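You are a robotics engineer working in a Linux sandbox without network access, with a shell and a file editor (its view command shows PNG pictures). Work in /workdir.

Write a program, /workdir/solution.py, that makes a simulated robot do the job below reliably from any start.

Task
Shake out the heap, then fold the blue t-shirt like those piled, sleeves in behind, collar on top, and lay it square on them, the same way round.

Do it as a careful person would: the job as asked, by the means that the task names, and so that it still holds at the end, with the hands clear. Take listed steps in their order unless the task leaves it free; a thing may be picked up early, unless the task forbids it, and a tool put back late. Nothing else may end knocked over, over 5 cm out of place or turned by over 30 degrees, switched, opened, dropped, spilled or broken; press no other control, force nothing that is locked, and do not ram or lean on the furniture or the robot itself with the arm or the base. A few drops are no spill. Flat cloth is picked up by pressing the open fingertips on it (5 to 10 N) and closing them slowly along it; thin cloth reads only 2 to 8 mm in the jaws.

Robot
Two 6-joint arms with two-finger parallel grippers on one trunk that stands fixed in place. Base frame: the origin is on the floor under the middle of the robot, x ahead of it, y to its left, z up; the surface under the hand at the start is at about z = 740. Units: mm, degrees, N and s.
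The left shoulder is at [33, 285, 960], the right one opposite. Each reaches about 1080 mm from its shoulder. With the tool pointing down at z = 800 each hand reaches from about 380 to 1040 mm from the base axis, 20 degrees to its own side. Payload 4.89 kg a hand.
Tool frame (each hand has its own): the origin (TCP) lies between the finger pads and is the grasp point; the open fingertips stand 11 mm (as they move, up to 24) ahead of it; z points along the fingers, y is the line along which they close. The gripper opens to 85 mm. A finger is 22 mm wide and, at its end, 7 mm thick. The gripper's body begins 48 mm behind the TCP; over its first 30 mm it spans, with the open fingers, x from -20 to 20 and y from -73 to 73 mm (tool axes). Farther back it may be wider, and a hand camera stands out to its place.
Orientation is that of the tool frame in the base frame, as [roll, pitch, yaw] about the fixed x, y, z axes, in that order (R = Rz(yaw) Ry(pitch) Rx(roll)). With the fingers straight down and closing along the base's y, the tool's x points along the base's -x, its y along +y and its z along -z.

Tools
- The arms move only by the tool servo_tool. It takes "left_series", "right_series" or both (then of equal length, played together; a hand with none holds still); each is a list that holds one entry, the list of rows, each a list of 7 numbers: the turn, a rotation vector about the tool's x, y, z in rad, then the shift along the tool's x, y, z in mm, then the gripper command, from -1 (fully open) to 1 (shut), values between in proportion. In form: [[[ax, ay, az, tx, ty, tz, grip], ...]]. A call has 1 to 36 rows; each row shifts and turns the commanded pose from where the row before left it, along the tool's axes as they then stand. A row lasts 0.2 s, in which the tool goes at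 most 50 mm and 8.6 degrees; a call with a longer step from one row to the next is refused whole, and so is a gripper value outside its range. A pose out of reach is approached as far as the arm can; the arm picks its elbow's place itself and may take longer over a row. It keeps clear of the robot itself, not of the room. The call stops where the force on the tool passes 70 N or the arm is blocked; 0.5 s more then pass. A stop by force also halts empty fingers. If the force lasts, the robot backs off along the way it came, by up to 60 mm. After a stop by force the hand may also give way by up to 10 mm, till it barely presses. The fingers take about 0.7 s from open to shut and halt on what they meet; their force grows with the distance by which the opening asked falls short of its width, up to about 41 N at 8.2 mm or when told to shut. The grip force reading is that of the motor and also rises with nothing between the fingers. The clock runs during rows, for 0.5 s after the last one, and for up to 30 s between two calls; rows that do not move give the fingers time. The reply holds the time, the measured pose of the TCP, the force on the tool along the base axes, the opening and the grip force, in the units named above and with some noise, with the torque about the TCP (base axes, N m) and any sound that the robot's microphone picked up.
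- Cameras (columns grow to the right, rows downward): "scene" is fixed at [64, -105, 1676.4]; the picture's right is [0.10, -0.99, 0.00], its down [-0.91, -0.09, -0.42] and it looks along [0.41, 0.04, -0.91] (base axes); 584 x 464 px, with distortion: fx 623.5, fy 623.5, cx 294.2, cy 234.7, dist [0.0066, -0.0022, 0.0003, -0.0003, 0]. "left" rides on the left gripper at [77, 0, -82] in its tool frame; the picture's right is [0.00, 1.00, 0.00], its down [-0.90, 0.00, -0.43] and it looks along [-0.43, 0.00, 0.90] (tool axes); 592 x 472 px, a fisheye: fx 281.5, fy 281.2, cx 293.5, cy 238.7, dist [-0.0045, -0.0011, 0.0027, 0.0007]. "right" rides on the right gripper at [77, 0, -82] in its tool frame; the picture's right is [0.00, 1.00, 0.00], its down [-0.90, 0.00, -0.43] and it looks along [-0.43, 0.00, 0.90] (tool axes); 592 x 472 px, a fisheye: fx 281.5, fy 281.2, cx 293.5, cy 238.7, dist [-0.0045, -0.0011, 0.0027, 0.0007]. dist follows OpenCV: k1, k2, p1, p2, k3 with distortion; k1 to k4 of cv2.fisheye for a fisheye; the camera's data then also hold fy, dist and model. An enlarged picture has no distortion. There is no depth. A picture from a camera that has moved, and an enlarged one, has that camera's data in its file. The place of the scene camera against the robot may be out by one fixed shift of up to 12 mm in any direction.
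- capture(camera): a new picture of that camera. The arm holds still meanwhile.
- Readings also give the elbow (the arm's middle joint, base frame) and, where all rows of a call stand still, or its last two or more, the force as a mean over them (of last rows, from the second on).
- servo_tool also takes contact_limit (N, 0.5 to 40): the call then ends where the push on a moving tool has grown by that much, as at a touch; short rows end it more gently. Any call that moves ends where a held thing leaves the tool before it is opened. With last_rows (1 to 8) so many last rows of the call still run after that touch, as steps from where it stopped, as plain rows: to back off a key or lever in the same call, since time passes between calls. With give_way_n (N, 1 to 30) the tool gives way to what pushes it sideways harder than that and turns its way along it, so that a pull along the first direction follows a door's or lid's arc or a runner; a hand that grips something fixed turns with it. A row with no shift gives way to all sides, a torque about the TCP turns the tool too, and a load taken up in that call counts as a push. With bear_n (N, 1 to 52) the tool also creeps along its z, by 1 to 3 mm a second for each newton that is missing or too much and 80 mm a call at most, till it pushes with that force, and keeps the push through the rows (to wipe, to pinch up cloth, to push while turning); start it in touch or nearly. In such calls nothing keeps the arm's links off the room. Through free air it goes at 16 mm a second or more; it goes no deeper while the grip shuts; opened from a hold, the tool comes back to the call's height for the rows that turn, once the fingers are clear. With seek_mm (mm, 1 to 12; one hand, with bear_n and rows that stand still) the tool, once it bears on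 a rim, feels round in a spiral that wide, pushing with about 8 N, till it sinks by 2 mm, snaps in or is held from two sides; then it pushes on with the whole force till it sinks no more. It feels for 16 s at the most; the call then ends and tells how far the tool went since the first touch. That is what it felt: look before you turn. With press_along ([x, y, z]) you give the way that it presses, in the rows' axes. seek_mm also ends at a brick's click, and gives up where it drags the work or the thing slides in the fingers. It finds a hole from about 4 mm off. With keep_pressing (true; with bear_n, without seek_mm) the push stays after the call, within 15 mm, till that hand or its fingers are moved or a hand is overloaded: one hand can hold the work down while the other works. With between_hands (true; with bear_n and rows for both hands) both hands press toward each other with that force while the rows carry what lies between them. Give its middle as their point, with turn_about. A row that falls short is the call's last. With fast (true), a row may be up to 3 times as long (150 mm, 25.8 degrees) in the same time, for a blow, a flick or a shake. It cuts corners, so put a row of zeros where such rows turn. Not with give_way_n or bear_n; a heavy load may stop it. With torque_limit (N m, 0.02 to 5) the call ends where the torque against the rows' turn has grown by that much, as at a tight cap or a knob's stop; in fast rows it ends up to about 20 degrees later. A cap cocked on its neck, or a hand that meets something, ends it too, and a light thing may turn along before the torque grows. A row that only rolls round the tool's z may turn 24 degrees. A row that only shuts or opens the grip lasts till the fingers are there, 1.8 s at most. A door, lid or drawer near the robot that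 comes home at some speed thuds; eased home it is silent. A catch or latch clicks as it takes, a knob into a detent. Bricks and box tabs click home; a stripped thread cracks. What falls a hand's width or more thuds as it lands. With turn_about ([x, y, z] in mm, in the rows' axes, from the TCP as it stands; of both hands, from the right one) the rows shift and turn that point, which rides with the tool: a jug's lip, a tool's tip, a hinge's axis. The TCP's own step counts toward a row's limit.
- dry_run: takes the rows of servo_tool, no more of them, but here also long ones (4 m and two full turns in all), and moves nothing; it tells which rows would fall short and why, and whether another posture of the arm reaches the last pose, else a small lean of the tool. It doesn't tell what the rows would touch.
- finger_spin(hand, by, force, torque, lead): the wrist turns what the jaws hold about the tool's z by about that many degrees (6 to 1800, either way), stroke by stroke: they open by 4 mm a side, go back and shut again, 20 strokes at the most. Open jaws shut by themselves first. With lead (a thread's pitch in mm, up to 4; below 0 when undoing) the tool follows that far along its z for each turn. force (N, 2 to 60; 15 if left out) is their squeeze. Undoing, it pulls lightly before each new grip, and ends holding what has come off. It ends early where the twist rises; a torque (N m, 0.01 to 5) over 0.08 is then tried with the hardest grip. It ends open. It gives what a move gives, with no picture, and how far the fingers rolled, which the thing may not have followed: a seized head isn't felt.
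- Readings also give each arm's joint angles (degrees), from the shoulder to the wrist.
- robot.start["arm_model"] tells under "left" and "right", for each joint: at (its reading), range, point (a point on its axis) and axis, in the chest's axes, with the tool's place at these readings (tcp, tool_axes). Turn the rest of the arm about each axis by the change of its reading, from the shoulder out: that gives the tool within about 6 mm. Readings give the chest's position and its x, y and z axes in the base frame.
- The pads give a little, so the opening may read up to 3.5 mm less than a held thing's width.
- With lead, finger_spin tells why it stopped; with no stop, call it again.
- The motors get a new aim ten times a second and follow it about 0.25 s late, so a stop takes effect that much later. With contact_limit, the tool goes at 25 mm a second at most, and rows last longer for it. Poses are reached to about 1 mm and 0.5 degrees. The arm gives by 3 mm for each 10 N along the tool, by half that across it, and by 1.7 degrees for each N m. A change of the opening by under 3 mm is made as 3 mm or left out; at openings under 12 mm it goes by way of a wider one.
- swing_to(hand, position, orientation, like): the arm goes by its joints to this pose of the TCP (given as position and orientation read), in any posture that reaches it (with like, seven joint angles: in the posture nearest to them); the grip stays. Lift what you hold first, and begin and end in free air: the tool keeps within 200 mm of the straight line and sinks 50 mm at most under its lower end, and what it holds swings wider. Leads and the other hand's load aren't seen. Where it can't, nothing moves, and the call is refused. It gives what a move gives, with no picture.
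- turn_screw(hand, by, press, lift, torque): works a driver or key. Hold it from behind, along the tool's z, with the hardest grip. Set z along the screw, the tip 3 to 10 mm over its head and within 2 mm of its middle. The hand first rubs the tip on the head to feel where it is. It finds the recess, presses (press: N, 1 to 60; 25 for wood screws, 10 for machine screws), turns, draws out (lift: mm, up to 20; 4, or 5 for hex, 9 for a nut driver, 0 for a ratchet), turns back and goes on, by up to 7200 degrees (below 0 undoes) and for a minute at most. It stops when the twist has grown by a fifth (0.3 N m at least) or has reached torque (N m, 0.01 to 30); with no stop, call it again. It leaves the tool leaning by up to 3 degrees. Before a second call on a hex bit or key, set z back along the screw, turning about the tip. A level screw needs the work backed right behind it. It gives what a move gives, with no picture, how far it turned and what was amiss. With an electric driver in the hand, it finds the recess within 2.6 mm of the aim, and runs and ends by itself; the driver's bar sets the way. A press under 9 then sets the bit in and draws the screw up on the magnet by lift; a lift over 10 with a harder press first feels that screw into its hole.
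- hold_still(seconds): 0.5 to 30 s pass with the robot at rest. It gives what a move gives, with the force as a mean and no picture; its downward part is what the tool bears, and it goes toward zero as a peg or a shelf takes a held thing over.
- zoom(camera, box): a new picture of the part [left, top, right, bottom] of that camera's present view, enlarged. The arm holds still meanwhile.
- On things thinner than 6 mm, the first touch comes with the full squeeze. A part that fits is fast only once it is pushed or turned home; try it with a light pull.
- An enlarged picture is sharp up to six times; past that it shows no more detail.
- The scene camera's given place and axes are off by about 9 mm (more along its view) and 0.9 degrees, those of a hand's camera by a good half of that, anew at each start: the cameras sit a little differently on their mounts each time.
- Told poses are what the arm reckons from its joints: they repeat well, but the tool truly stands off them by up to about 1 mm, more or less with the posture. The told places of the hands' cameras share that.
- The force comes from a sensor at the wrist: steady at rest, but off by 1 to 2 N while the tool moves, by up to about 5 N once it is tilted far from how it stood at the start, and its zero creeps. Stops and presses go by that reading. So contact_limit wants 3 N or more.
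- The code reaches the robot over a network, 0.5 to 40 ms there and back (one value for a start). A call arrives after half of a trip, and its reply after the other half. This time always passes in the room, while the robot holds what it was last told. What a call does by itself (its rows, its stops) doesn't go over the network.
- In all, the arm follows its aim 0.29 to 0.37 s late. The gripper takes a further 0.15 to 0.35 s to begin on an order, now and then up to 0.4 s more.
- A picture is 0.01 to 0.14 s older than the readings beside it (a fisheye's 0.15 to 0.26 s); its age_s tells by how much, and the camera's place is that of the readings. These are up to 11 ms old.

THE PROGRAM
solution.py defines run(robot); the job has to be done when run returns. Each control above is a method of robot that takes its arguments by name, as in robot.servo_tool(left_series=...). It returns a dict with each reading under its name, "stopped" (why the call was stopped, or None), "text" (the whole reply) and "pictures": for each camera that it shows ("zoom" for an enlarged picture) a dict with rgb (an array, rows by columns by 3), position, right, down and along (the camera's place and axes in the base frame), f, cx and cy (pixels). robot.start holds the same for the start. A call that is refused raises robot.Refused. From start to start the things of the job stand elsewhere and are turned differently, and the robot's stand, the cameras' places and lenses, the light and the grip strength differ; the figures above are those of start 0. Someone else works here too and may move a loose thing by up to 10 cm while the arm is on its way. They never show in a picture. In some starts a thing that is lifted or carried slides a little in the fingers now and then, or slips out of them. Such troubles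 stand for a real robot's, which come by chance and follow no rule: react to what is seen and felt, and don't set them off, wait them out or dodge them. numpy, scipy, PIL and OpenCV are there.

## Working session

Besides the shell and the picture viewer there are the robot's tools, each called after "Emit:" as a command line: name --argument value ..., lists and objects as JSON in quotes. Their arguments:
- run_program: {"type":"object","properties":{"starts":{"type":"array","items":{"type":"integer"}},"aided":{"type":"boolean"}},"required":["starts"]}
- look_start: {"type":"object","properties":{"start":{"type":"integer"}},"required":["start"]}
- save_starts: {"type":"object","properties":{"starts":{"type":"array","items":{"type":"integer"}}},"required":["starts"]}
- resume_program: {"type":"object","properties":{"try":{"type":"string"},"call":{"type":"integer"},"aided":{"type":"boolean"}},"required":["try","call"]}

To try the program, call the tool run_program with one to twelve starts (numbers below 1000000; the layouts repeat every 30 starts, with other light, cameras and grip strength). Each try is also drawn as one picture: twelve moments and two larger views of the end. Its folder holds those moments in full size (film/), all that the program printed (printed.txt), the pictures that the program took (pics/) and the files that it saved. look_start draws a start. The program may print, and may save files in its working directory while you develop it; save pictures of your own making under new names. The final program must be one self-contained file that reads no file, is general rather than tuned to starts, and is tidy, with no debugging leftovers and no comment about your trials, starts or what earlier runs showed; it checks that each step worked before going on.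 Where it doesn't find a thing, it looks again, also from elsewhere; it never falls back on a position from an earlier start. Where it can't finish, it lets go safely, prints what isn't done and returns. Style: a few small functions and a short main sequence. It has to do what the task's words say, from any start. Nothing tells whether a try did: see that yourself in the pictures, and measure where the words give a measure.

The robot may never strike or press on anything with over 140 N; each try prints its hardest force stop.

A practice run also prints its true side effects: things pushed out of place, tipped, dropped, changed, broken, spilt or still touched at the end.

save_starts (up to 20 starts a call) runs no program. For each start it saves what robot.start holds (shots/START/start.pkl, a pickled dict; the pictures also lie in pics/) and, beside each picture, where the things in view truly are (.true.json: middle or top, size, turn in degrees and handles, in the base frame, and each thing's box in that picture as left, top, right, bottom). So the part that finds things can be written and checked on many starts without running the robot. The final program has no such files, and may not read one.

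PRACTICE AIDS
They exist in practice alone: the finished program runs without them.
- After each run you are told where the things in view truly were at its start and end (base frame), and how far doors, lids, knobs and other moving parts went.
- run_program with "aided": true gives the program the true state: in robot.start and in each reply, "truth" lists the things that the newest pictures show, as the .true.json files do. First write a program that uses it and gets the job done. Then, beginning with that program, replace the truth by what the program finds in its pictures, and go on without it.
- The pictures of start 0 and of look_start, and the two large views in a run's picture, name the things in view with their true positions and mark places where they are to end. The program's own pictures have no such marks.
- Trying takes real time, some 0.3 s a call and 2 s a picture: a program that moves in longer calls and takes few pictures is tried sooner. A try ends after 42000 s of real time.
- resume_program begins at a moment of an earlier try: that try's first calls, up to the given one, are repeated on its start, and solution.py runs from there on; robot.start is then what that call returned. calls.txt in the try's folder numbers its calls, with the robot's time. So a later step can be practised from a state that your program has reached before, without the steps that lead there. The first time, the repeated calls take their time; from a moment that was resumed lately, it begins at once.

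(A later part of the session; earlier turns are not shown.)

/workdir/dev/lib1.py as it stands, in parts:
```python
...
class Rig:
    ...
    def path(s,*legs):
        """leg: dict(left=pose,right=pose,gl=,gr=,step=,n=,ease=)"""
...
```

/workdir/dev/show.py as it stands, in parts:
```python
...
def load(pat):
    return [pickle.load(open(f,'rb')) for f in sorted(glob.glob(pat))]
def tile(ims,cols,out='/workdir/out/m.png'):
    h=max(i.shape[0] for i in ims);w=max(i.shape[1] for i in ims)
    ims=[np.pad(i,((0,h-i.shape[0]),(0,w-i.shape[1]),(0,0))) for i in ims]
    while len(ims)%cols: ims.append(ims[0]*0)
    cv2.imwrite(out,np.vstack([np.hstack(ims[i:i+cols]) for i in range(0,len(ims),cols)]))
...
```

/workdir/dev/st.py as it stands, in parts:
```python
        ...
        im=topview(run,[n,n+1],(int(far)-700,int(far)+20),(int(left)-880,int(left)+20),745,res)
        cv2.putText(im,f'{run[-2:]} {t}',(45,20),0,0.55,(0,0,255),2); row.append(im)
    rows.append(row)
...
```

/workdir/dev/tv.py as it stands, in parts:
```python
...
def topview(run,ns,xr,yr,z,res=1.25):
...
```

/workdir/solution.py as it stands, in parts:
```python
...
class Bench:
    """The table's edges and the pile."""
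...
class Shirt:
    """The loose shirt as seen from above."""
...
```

View /workdir/out/m.png

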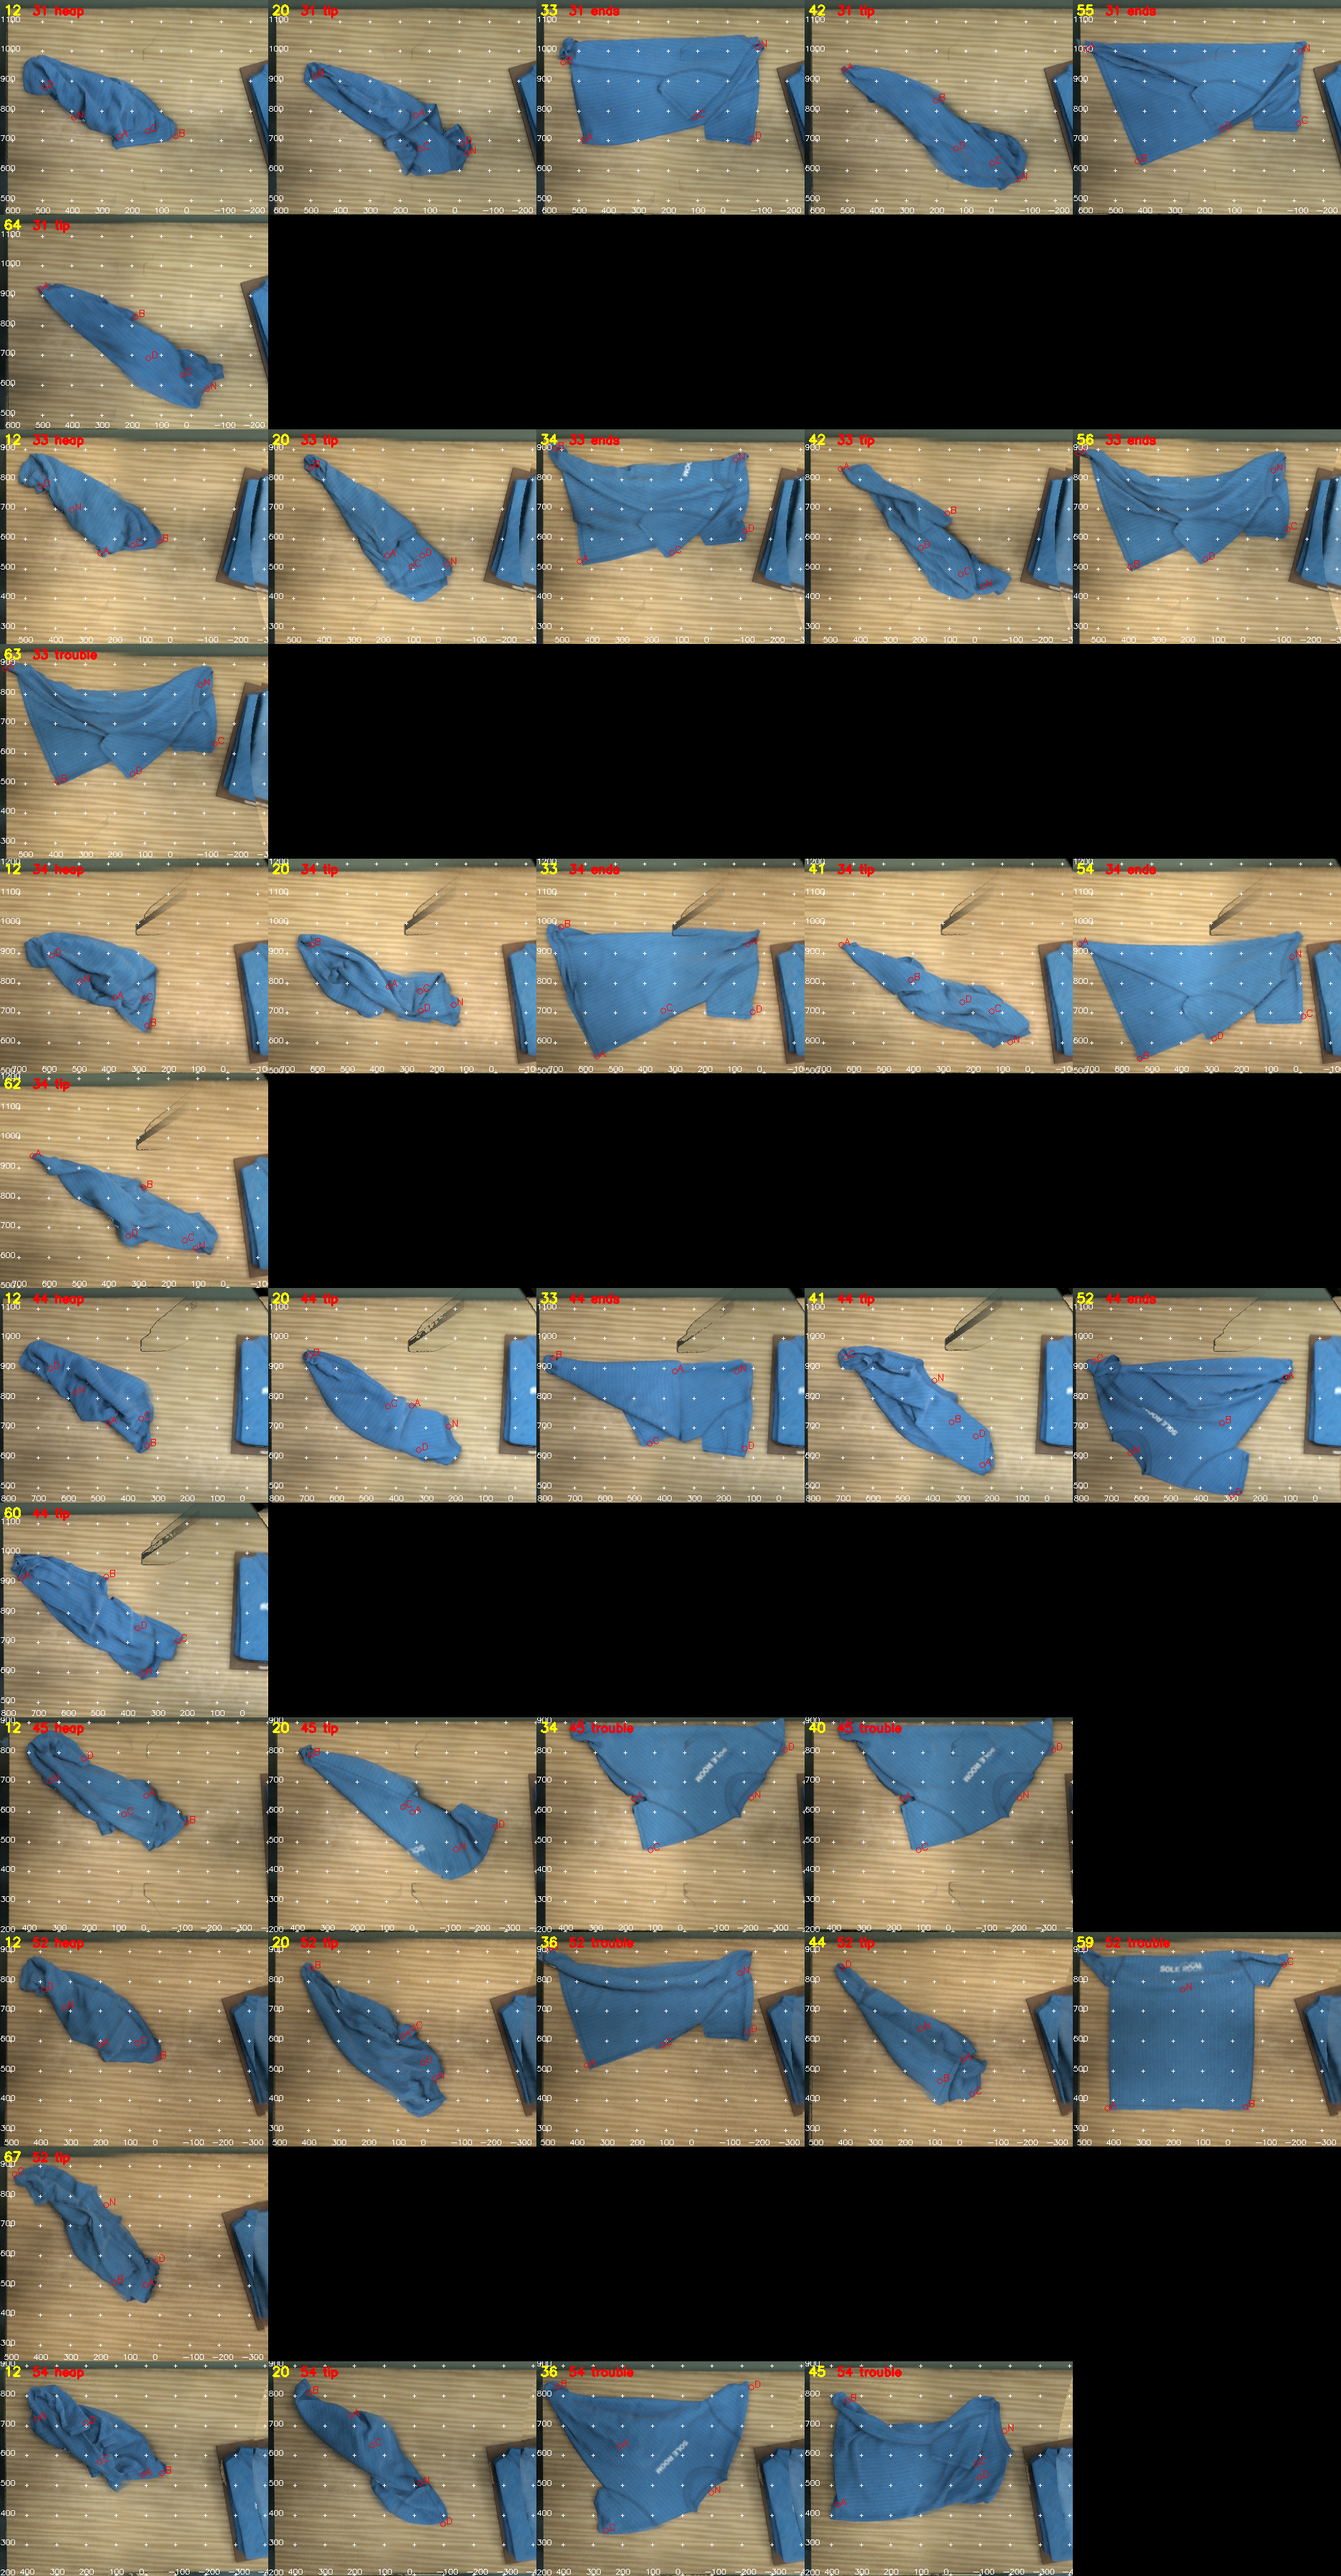

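```bash
cd /workdir; for d in runs/*; do echo -n "$d:$(ls $d/*.pkl 2>/dev/null | wc -l) "; done; echo; cat dev/m3.py | head -30; ls runs/007_start0 runs/009_start20 runs/012_start5; ls /tmp/*.pkl; ls shots | wc -l; ls shots/0 shots/0/pics; cat runs/012_start5/calls.txt | head -70 | cut -c1-120
```

```text
runs/004_start3:0 runs/005_start0:0 runs/005_start1:0 runs/005_start2:0 runs/005_start4:0 runs/005_start5:0 runs/005_start6:0 runs/006_start13:0 runs/006_start19:0 runs/006_start20:0 runs/006_start21:0 runs/006_start23:0 runs/006_start25:0 runs/006_start27:0 runs/006_start29:0 runs/006_start3:0 runs/006_start5:0 runs/006_start8:0 runs/006_start9:0 runs/007_start0:1 runs/007_start1:1 runs/007_start2:1 runs/007_start3:1 runs/007_start4:1 runs/007_start5:1 runs/007_start6:1 runs/007_start7:1 runs/007_start8:1 runs/007_start9:1 runs/008_start10:1 runs/008_start11:1 runs/008_start12:1 runs/008_start13:1 runs/008_start14:1 runs/008_start15:1 runs/008_start16:1 runs/008_start17:1 runs/008_start18:1 runs/008_start19:1 runs/009_start20:1 runs/009_start21:1 runs/009_start22:1 runs/009_start23:1 runs/009_start24:1 runs/009_start25:1 runs/009_start26:1 runs/009_start27:1 runs/009_start28:1 runs/009_start29:1 runs/010_start5:9 runs/011_start5:4 runs/012_start5:16 runs/013_start5:12 runs/014_start5:12 runs/015_start5:18 runs/016_start30:15 runs/016_start31:24 runs/016_start33:26 runs/016_start34:24 runs/016_start39:21 runs/016_start42:21 runs/016_start44:24 runs/016_start45:15 runs/016_start49:21 runs/016_start52:26 runs/016_start54:15 runs/016_start56:24 
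# kinematic check of the handling steps on every layout, with made-up cloth
import sys,os,glob; sys.path[:0]=['/workdir','/workdir/dev']; os.chdir('/tmp')
import solution as S, numpy as np, types
from mock import Mock
from show import pics
def bench(s):
    D=[d['pic'] for d in pics(glob.glob(f'/workdir/runs/00[789]_start{s}')[0]) if d['name'][:3]!='000'][:2]
    return S.Bench(D)
def caps_left(m,b):
    w=max(max(a[1],c[1])+r for a,c,r in m.caps('left')[:5])+15
    f=max(max(a[0],c[0])+r for h in S.HANDS for a,c,r in m.caps(h))
    return w-b.left,f-b.far
if __name__=='__main__':
  for s in map(int,sys.argv[1:]):
    b=bench(s); m=Mock(s); m.bench=b; a=S.Arms(S.Logged(m)); print('==',s,b.near,b.far,b.left,round(b.pile.left))
    S.survey(a); a.go(S.look_poses(b)); pl=b.pile.left
    xr=min(b.far-65,S.farthest('right',pl,1000))
    for way in(1,-1):
        S.pinch(a,{'left':((xr,b.left-90),S.easy_yaw('left',(xr,b.left-90),-90)),'right':((max(xr-470,b.near+25),b.left-470),37)})
        S.spread(a,b,way,660); 
        x=(xr-290 if way>0 else max(b.near+20,xr-560,360)+290)
        F=types.SimpleNamespace(out=np.array([-way,0]),shoulder=lambda o:np.array([x,pl+50]),hem=lambda o:np.array([x-way*65,min(pl+670,b.left-90)]))
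        S.fold_sides(a,b,F,284)
    near=max(min(S.farthest('right',pl+380,865),S.farthest('left',pl+380,860)-284,b.far-374),b.near+30)
    st=types.SimpleNamespace(length=690,up=np.array([0,-1.]),width=lambda d:270,place=lambda o,d:np.array([near+140+o,pl+25+d]))
    S.lay_on_pile(a,b,st)
runs/007_start0:
calls.txt
film.png
log.txt
printed.txt
solution.py
truth.pkl

runs/009_start20:
calls.txt
film.png
log.txt
printed.txt
solution.py
truth.pkl

runs/012_start5:
c002_left.pkl
c003_right.pkl
c005_left.pkl
c006_right.pkl
c010_left.pkl
c011_right.pkl
c017_left.pkl
c018_right.pkl
c019_scene.pkl
c028_left.pkl
c029_right.pkl
c030_scene.pkl
c038_scene.pkl
c039_right.pkl
c042_left.pkl
c043_right.pkl
calls.txt
film.png
log.txt
printed.txt
solution.py
texts.txt
/tmp/bench0.pkl
/tmp/bench1.pkl
/tmp/bench10.pkl
/tmp/bench11.pkl
/tmp/bench12.pkl
/tmp/bench13.pkl
/tmp/bench14.pkl
/tmp/bench15.pkl
/tmp/bench16.pkl
/tmp/bench17.pkl
/tmp/bench18.pkl
/tmp/bench19.pkl
/tmp/bench2.pkl
/tmp/bench20.pkl
/tmp/bench21.pkl
/tmp/bench22.pkl
/tmp/bench23.pkl
/tmp/bench24.pkl
/tmp/bench25.pkl
/tmp/bench26.pkl
/tmp/bench27.pkl
/tmp/bench28.pkl
/tmp/bench29.pkl
/tmp/bench3.pkl
/tmp/bench4.pkl
/tmp/bench5.pkl
/tmp/bench6.pkl
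/tmp/bench7.pkl
/tmp/bench8.pkl
/tmp/bench9.pkl
/tmp/truth.pkl
30
shots/0:
pics
start.pkl

shots/0/pics:
000_left.json
000_left.png
000_left.true.json
000_right.json
000_right.png
000_right.true.json
000_scene.json
000_scene.png
000_scene.true.json
1 1.8 s servo_tool
2 8.6 s servo_tool
3 8.6 s capture
4 8.6 s capture
5 9.6 s servo_tool
6 9.6 s capture
7 17.3 s servo_tool
8 17.3 s capture
9 19.5 s servo_tool
10 19.5 s capture
11 19.5 s capture
12 20.9 s servo_tool
13 20.9 s capture
14 26.9 s servo_tool
15 26.9 s capture
16 27.0 s capture
17 27.0 s capture
18 29.6 s servo_tool
19 29.6 s capture
20 29.6 s capture
21 29.6 s capture
22 36.9 s servo_tool
23 36.9 s capture
24 36.9 s capture
25 36.9 s capture
26 36.9 s zoom
27 37.0 s zoom
28 39.2 s servo_tool
29 39.2 s capture
30 39.2 s capture
31 42.0 s servo_tool
32 42.0 s capture
33 42.0 s capture
34 45.2 s servo_tool
35 46.0 s servo_tool
36 54.8 s servo_tool
37 54.8 s capture
38 54.8 s capture
39 58.9 s servo_tool
40 60.5 s servo_tool
41 61.2 s servo_tool
42 67.7 s servo_tool
43 71.3 s servo_tool
44 71.3 s capture
45 71.3 s capture
46 71.5 s capture
47 73.6 s servo_tool
48 74.3 s servo_tool
49 78.3 s servo_tool
50 80.7 s servo_tool
51 81.6 s servo_tool
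52 82.4 s servo_tool
53 87.8 s servo_tool
54 90.9 s servo_tool
55 90.9 s capture
56 90.9 s capture
57 91.1 s capture
58 93.0 s servo_tool
59 93.8 s servo_tool
60 97.1 s servo_tool
61 98.5 s servo_tool
62 99.3 s servo_tool
63 107.8 s servo_tool
64 112.0 s servo_tool
65 112.0 s capture
66 112.1 s capture
67 116.1 s servo_tool
68 119.8 s servo_tool
69 119.8 s capture
70 119.8 s capture
```

```bash
cd /workdir; mkdir -p dev/cache; cp /tmp/bench*.pkl dev/cache/; cp dev/p4_do.py dev/old_p4c.py; cp dev/p3_shirt.py dev/old_p3c.py; cp dev/p1_arms.py dev/old_p1c.py
cat > /tmp/b.py <<'E'
import sys,pickle; sys.path.insert(0,'/workdir')
import solution as S, numpy as np
for s in range(30):
    b=pickle.load(open(f'/workdir/dev/cache/bench{s}.pkl','rb')); p=b.pile
    print(s,b.near,b.far,b.left,'pile',p.centre.round(),round(p.angle),'left',round(p.left),'free',round(b.left-p.left), round(p.length),round(p.width))
E
python /tmp/b.py; grep -n -i -e wall -e stopped runs/016_start*/log.txt | cut -c1-260 | head -20; grep -h "cap right \[" runs/01[0-5]*/log.txt | wc -l
```

```text
0 248.0 894.0 566.0 pile [ 492. -414.] 17 left -227 free 793 359 284
1 442.0 1146.0 618.0 pile [ 784. -366.] 16 left -179 free 797 351 287
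2 444.0 1158.0 630.0 pile [ 784. -359.] 13 left -181 free 811 354 286
3 248.0 944.0 558.0 pile [ 615. -330.] -14 left -150 free 708 352 280
4 496.0 1188.0 748.0 pile [ 746. -200.] 10 left -37 free 785 342 272
5 390.0 1102.0 674.0 pile [ 677. -317.] 11 left -146 free 820 350 279
6 444.0 1150.0 606.0 pile [ 708. -367.] 9 left -199 free 805 354 285
7 238.0 898.0 574.0 pile [ 492. -404.] -12 left -226 free 800 361 289
8 294.0 1004.0 560.0 pile [ 630. -362.] 13 left -186 free 746 347 278
9 344.0 1048.0 696.0 pile [ 652. -212.] 2 left -68 free 764 349 276
10 388.0 1102.0 652.0 pile [ 725. -281.] 19 left -94 free 746 347 278
11 236.0 898.0 566.0 pile [ 542. -409.] 18 left -219 free 785 358 285
12 386.0 1096.0 664.0 pile [ 710. -318.] -5 left -161 free 825 355 284
13 280.0 998.0 676.0 pile [ 630. -278.] -2 left -135 free 811 350 276
14 444.0 1150.0 804.0 pile [ 804. -113.] -1 left 27 free 777 348 276
15 238.0 890.0 470.0 pile [ 522. -529.] 3 left -375 free 845 353 287
16 440.0 1144.0 614.0 pile [ 735. -359.] 11 left -185 free 799 352 284
17 238.0 902.0 532.0 pile [ 562. -391.] 1 left -246 free 778 354 281
18 238.0 904.0 558.0 pile [ 526. -436.] -3 left -289 free 847 347 279
19 300.0 998.0 558.0 pile [ 653. -347.] -10 left -182 free 740 348 277
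20 300.0 998.0 568.0 pile [ 630. -415.] 6 left -255 free 823 351 283
21 244.0 952.0 612.0 pile [ 493. -353.] -7 left -192 free 804 355 282
22 248.0 942.0 522.0 pile [ 598. -404.] 18 left -216 free 738 350 280
23 292.0 1000.0 568.0 pile [ 651. -347.] -10 left -179 free 747 353 280
24 240.0 902.0 474.0 pile [ 454. -426.] 11 left -255 free 729 354 280
25 328.0 1042.0 616.0 pile [ 674. -337.] 13 left -164 free 780 345 277
26 270.0 888.0 468.0 pile [ 430. -515.] -5 left -358 free 826 354 286
27 248.0 944.0 572.0 pile [ 536. -415.] -6 left -259 free 831 350 280
28 236.0 898.0 564.0 pile [ 554. -405.] -16 left -223 free 787 347 278
29 296.0 998.0 650.0 pile [ 559. -311.] 5 left -156 free 806 355 280
runs/016_start30/log.txt:48:#30 rows 8 t=63.1 (+1.9) real 83 |l [836 533 789] F[-0.6  0.5 -3.1] w63.2 |r [ 835 -172  789] F[-7.3 -1.  -3.2] w56.4 stopped in row 4 (left hand): the force on the tool passed its limit at 78 N (the readings are from after the stop
runs/016_start30/log.txt:49:TROUBLE stopped in row 4 (left hand): the force on the tool passed its limit at 78 N (the readings are from after the stop); the commanded pose is now the measured one
runs/016_start30/log.txt:60:#36 rows 8 t=69.3 (+2.5) real 6 |l [831 512 878] F[-1.5 -0.9  0.9] w57.2 |r [449 109 871] F[-1.2 -0.5 -0.2] w50.4 stopped in row 7 (left hand): the force on the tool passed its limit at 139 N (the readings are from after the stop); 
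runs/016_start30/log.txt:61:TROUBLE stopped in row 7 (left hand): the force on the tool passed its limit at 139 N (the readings are from after the stop); the commanded pose is now the measured one
runs/016_start30/log.txt:72:#42 rows 8 t=75.4 (+2.4) real 6 |l [830 510 883] F[-0.8 -0.4  2.1] w50.4 |r [454 106 877] F[-1.2 -0.8  0.5] w50.1 stopped in row 7 (left hand): the force on the tool passed its limit at 70 N (the readings are from after the stop); t
runs/016_start30/log.txt:73:TROUBLE stopped in row 7 (left hand): the force on the tool passed its limit at 70 N (the readings are from after the stop); the commanded pose is now the measured one
runs/016_start33/log.txt:99:#58 rows 3 t=116.4 (+1.1) real 52 |l [884 514 770] F[-0.6  0.1  0.8] w50.3 stopped in row 3 (left hand): the force on the tool passed its limit at 70 N (the readings are from after the stop); the commanded pose is now the measured o
runs/016_start33/log.txt:100:TROUBLE stopped in row 3 (left hand): the force on the tool passed its limit at 70 N (the readings are from after the stop); the commanded pose is now the measured one
runs/016_start33/log.txt:183:#105 rows 8 t=212.8 (+2.6) real 11 |l [880 530 833] F[ 0.3 -0.7  1.6] w49.9 |r [474 155 831] F[-0.1  0.4  0.3] w49.9 stopped in row 8 (left hand): the force on the tool passed its limit at 70 N (the readings are from after the stop
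runs/016_start33/log.txt:184:TROUBLE stopped in row 8 (left hand): the force on the tool passed its limit at 70 N (the readings are from after the stop); the commanded pose is now the measured one
runs/016_start45/log.txt:46:#29 rows 8 t=60.3 (+1.7) real 90 |l [833 413 793] F[-1.   1.6  1.9] w57.7 |r [ 833 -323  792] F[-1.4  0.7  3.3] w44.1 stopped in row 4 (left hand): the force on the tool passed its limit at 70 N (the readings are from after the stop
runs/016_start45/log.txt:47:TROUBLE stopped in row 4 (left hand): the force on the tool passed its limit at 70 N (the readings are from after the stop); the commanded pose is now the measured one
runs/016_start45/log.txt:58:#35 rows 7 t=67.9 (+2.3) real 5 |l [833 315 873] F[-1.4 -0.5  2.3] w55.0 |r [ 567 -107  866] F[-0.6  0.2  1.1] w50.3 stopped in row 6 (left hand): the force on the tool passed its limit at 110 N (the readings are from after the stop
runs/016_start45/log.txt:59:TROUBLE stopped in row 6 (left hand): the force on the tool passed its limit at 110 N (the readings are from after the stop); the commanded pose is now the measured one
runs/016_start45/log.txt:70:#41 rows 7 t=74.0 (+2.3) real 6 |l [836 313 864] F[ 0.9 -0.3 -1.3] w52.6 |r [ 569 -107  858] F[ 0.3 -0.5 -1.3] w50.3 stopped in row 6 (left hand): the force on the tool passed its limit at 118 N (the readings are from after the stop
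runs/016_start45/log.txt:71:TROUBLE stopped in row 6 (left hand): the force on the tool passed its limit at 118 N (the readings are from after the stop); the commanded pose is now the measured one
runs/016_start52/log.txt:50:#31 rows 8 t=72.0 (+1.7) real 73 |l [884 483 780] F[-0.9  0.5  0.9] w30.4 |r [ 885 -162  785] F[-14.4   0.9   9.1] w30.8 stopped in row 3 (left hand): the force on the tool passed its limit at 70 N (the readings are from after the s
runs/016_start52/log.txt:51:TROUBLE stopped in row 3 (left hand): the force on the tool passed its limit at 70 N (the readings are from after the stop); the commanded pose is now the measured one
runs/016_start52/log.txt:90:#54 rows 8 t=116.8 (+1.7) real 132 |l [886 482 786] F[ 0.  -0.1  0.2] w29.6 |r [ 884 -165  780] F[1.6 0.7 0. ] w30.4 stopped in row 3 (right hand): the force on the tool passed its limit at 70 N (the readings are from after the stop
runs/016_start52/log.txt:91:TROUBLE stopped in row 3 (right hand): the force on the tool passed its limit at 70 N (the readings are from after the stop); the commanded pose is now the measured one
30
```

```bash
cd /workdir; cat > dev/looks.py <<'E'
# all saved looks (left+right picture pairs from the look poses) with bench and truth
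import sys,re,glob,pickle; sys.path[:0]=['/workdir','/workdir/dev']
import solution as S, numpy as np
def pic(run,n): return pickle.load(open(glob.glob(f'/workdir/runs/{run}/c{int(n):03d}_*.pkl')[0],'rb'))
_b={}
def bench(run):
    if run not in _b:
        try: _b[run]=S.Bench([pic(run,2)['pic'],pic(run,3)['pic']])
        except Exception: _b[run]=pickle.load(open(f'/workdir/dev/cache/bench{int(run.split("start")[1])%30}.pkl','rb'))
    return _b[run]
def looks(pat):
    for d in sorted(glob.glob(f'/workdir/runs/{pat}')):
        run=d.split('/')[-1]; L=open(d+'/log.txt').read().split('\n')
        for i,l in enumerate(L):
            m=re.match(r'#(\d+) cap left',l)
            if m and 'cap right' in L[i+1] and L[i+2].startswith('==='):
                t=re.findall(r"'(\w+)'",L[i+2]); yield run,int(m[1]),t[-1] if t else 'start'
def shirt(run,n):
    a,b=pic(run,n),pic(run,n+1)
    return S.Shirt([a['pic'],b['pic']],bench(run)),b['truth'] or a['truth']
E
python - <<'E'
import sys; sys.path.insert(0,'/workdir/dev')
from looks import *
L=list(looks('01*')); print(len(L)); print([(r[:3]+r[9:],n,t) for r,n,t in L])
print(pic('016_start49',70)['truth']); print(pic('016_start49',51)['truth'])
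import json
for t in json.load(open('/workdir/shots/19/pics/000_scene.true.json'))['things']: print(t)
E
```

```text
97
[('01630', 5, 'start'), ('01630', 11, 'heap'), ('01630', 19, 'tip'), ('01630', 34, 'trouble'), ('01630', 40, 'trouble'), ('01631', 5, 'start'), ('01631', 11, 'heap'), ('01631', 19, 'tip'), ('01631', 32, 'ends'), ('01631', 41, 'tip'), ('01631', 54, 'ends'), ('01631', 63, 'tip'), ('01631', 77, 'ends'), ('01631', 85, 'tip'), ('01631', 98, 'ends'), ('01631', 107, 'tip'), ('01633', 5, 'start'), ('01633', 11, 'heap'), ('01633', 19, 'tip'), ('01633', 33, 'ends'), ('01633', 41, 'tip'), ('01633', 55, 'ends'), ('01633', 62, 'trouble'), ('01633', 70, 'tip'), ('01633', 83, 'ends'), ('01633', 91, 'tip'), ('01633', 103, 'ends'), ('01634', 5, 'start'), ('01634', 11, 'heap'), ('01634', 19, 'tip'), ('01634', 32, 'ends'), ('01634', 40, 'tip'), ('01634', 53, 'ends'), ('01634', 61, 'tip'), ('01634', 73, 'ends'), ('01634', 81, 'tip'), ('01634', 94, 'ends'), ('01634', 102, 'tip'), ('01639', 5, 'start'), ('01639', 11, 'heap'), ('01639', 19, 'tip'), ('01639', 32, 'ends'), ('01639', 43, 'flank'), ('01639', 54, 'flank'), ('01639', 61, 'sides'), ('01642', 5, 'start'), ('01642', 11, 'heap'), ('01642', 19, 'tip'), ('01642', 29, 'ends'), ('01642', 39, 'flank'), ('01642', 50, 'flank'), ('01642', 57, 'sides'), ('01644', 5, 'start'), ('01644', 11, 'heap'), ('01644', 19, 'tip'), ('01644', 32, 'ends'), ('01644', 40, 'tip'), ('01644', 51, 'ends'), ('01644', 59, 'tip'), ('01644', 74, 'ends'), ('01644', 83, 'tip'), ('01644', 97, 'ends'), ('01644', 105, 'tip'), ('01645', 5, 'start'), ('01645', 11, 'heap'), ('01645', 19, 'tip'), ('01645', 33, 'trouble'), ('01645', 39, 'trouble'), ('01649', 5, 'start'), ('01649', 11, 'heap'), ('01649', 19, 'tip'), ('01649', 30, 'ends'), ('01649', 40, 'flank'),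 ('01649', 50, 'flank'), ('01649', 57, 'sides'), ('01652', 5, 'start'), ('01652', 11, 'heap'), ('01652', 19, 'tip'), ('01652', 35, 'trouble'), ('01652', 43, 'tip'), ('01652', 58, 'trouble'), ('01652', 66, 'tip'), ('01652', 79, 'ends'), ('01652', 87, 'tip'), ('01652', 102, 'ends'), ('01652', 112, 'flank'), ('01654', 5, 'start'), ('01654', 11, 'heap'), ('01654', 19, 'tip'), ('01654', 35, 'trouble'), ('01654', 44, 'trouble'), ('01656', 5, 'start'), ('01656', 11, 'heap'), ('01656', 19, 'tip'), ('01656', 33, 'ends'), ('01656', 44, 'flank'), ('01656', 51, 'sides')]
{'name': 'blue works t-shirt', 'centre': [639.0, -361.0, 797.0], 'corners': [[455.0, -474.0, 817.0], [785.0, -526.0, 772.0], [818.0, -203.0, 782.0], [500.0, -197.0, 808.0]], 'top_z': 824.0, 'own_corners': [[793.0, -261.0, 794.0], [741.0, -516.0, 786.0], [738.0, -414.0, 793.0], [737.0, -332.0, 792.0]], 'lies_open': 0.34, 'neck': [819.0, -396.0, 789.0]}
{'name': 'blue works t-shirt', 'centre': [545.0, 161.0, 744.0], 'corners': [[349.0, 553.0, 742.0], [350.0, -112.0, 764.0], [860.0, -42.0, 747.0], [801.0, 495.0, 750.0]], 'top_z': 769.0, 'own_corners': [[801.0, 495.0, 750.0], [349.0, 553.0, 742.0], [502.0, 27.0, 741.0], [849.0, -50.0, 747.0]], 'lies_open': 0.85, 'neck': [489.0, -144.0, 742.0]}
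{'name': 'blue works t-shirt', 'centre': [534.0, -61.0, 786.0], 'corners': [[448.0, -148.0, 808.0], [630.0, -162.0, 755.0], [613.0, 35.0, 745.0], [486.0, 56.0, 749.0]], 'top_z': 881.0, 'own_corners': [[632.0, -102.0, 742.0], [601.0, -84.0, 741.0], [630.0, -20.0, 770.0], [629.0, -34.0, 744.0]], 'lies_open': 0.12, 'neck': [475.0, -40.0, 819.0], 'box': [229, 175, 382, 299]}
{'name': 'folded blue t-shirt', 'centre': [656.0, -354.0, 777.0], 'size': [286.0, 372.0, 20.0], 'yaw': -99.0, 'tilt': 0, 'foot_top_z': [768.0, 787.0], 'box': [392, 98, 589, 318]}
{'name': 'folded blue t-shirt', 'centre': [671.0, -353.0, 757.0], 'size': [286.0, 372.0, 20.0], 'yaw': -102.0, 'tilt': 0, 'foot_top_z': [744.0, 770.0], 'box': [384, 103, 548, 318]}
{'name': 'shirt board', 'centre': [652.0, -349.0, 744.0], 'size': [300.0, 405.0, 8.0], 'yaw': -100.0, 'tilt': 0, 'foot_top_z': [740.0, 748.0], 'box': [367, 84, 559, 346]}
```

```bash
cd /workdir; cat > /tmp/v1.py <<'E'
import sys; sys.path.insert(0,'/workdir/dev')
from looks import *
from show import *
from tv import topview
L=[x for x in looks('016*') if x[2] in('ends','trouble','flank') and (x[0][-2:],x[1]) not in(('30',40),('45',39),('33',62))]
ims=[]
for run,n,t in L:
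    b=bench(run)
    im=topview(run,[n,n+1],(int(b.far)-700,int(b.far)+20),(int(b.left)-880,int(b.left)+20),745,2.9)
    cv2.putText(im,f'{run[-2:]} {t}',(45,20),0,0.55,(0,0,255),2); ims.append(im)
tile(ims,6); print(len(L))
E
python /tmp/v1.py
```

```text
36
```

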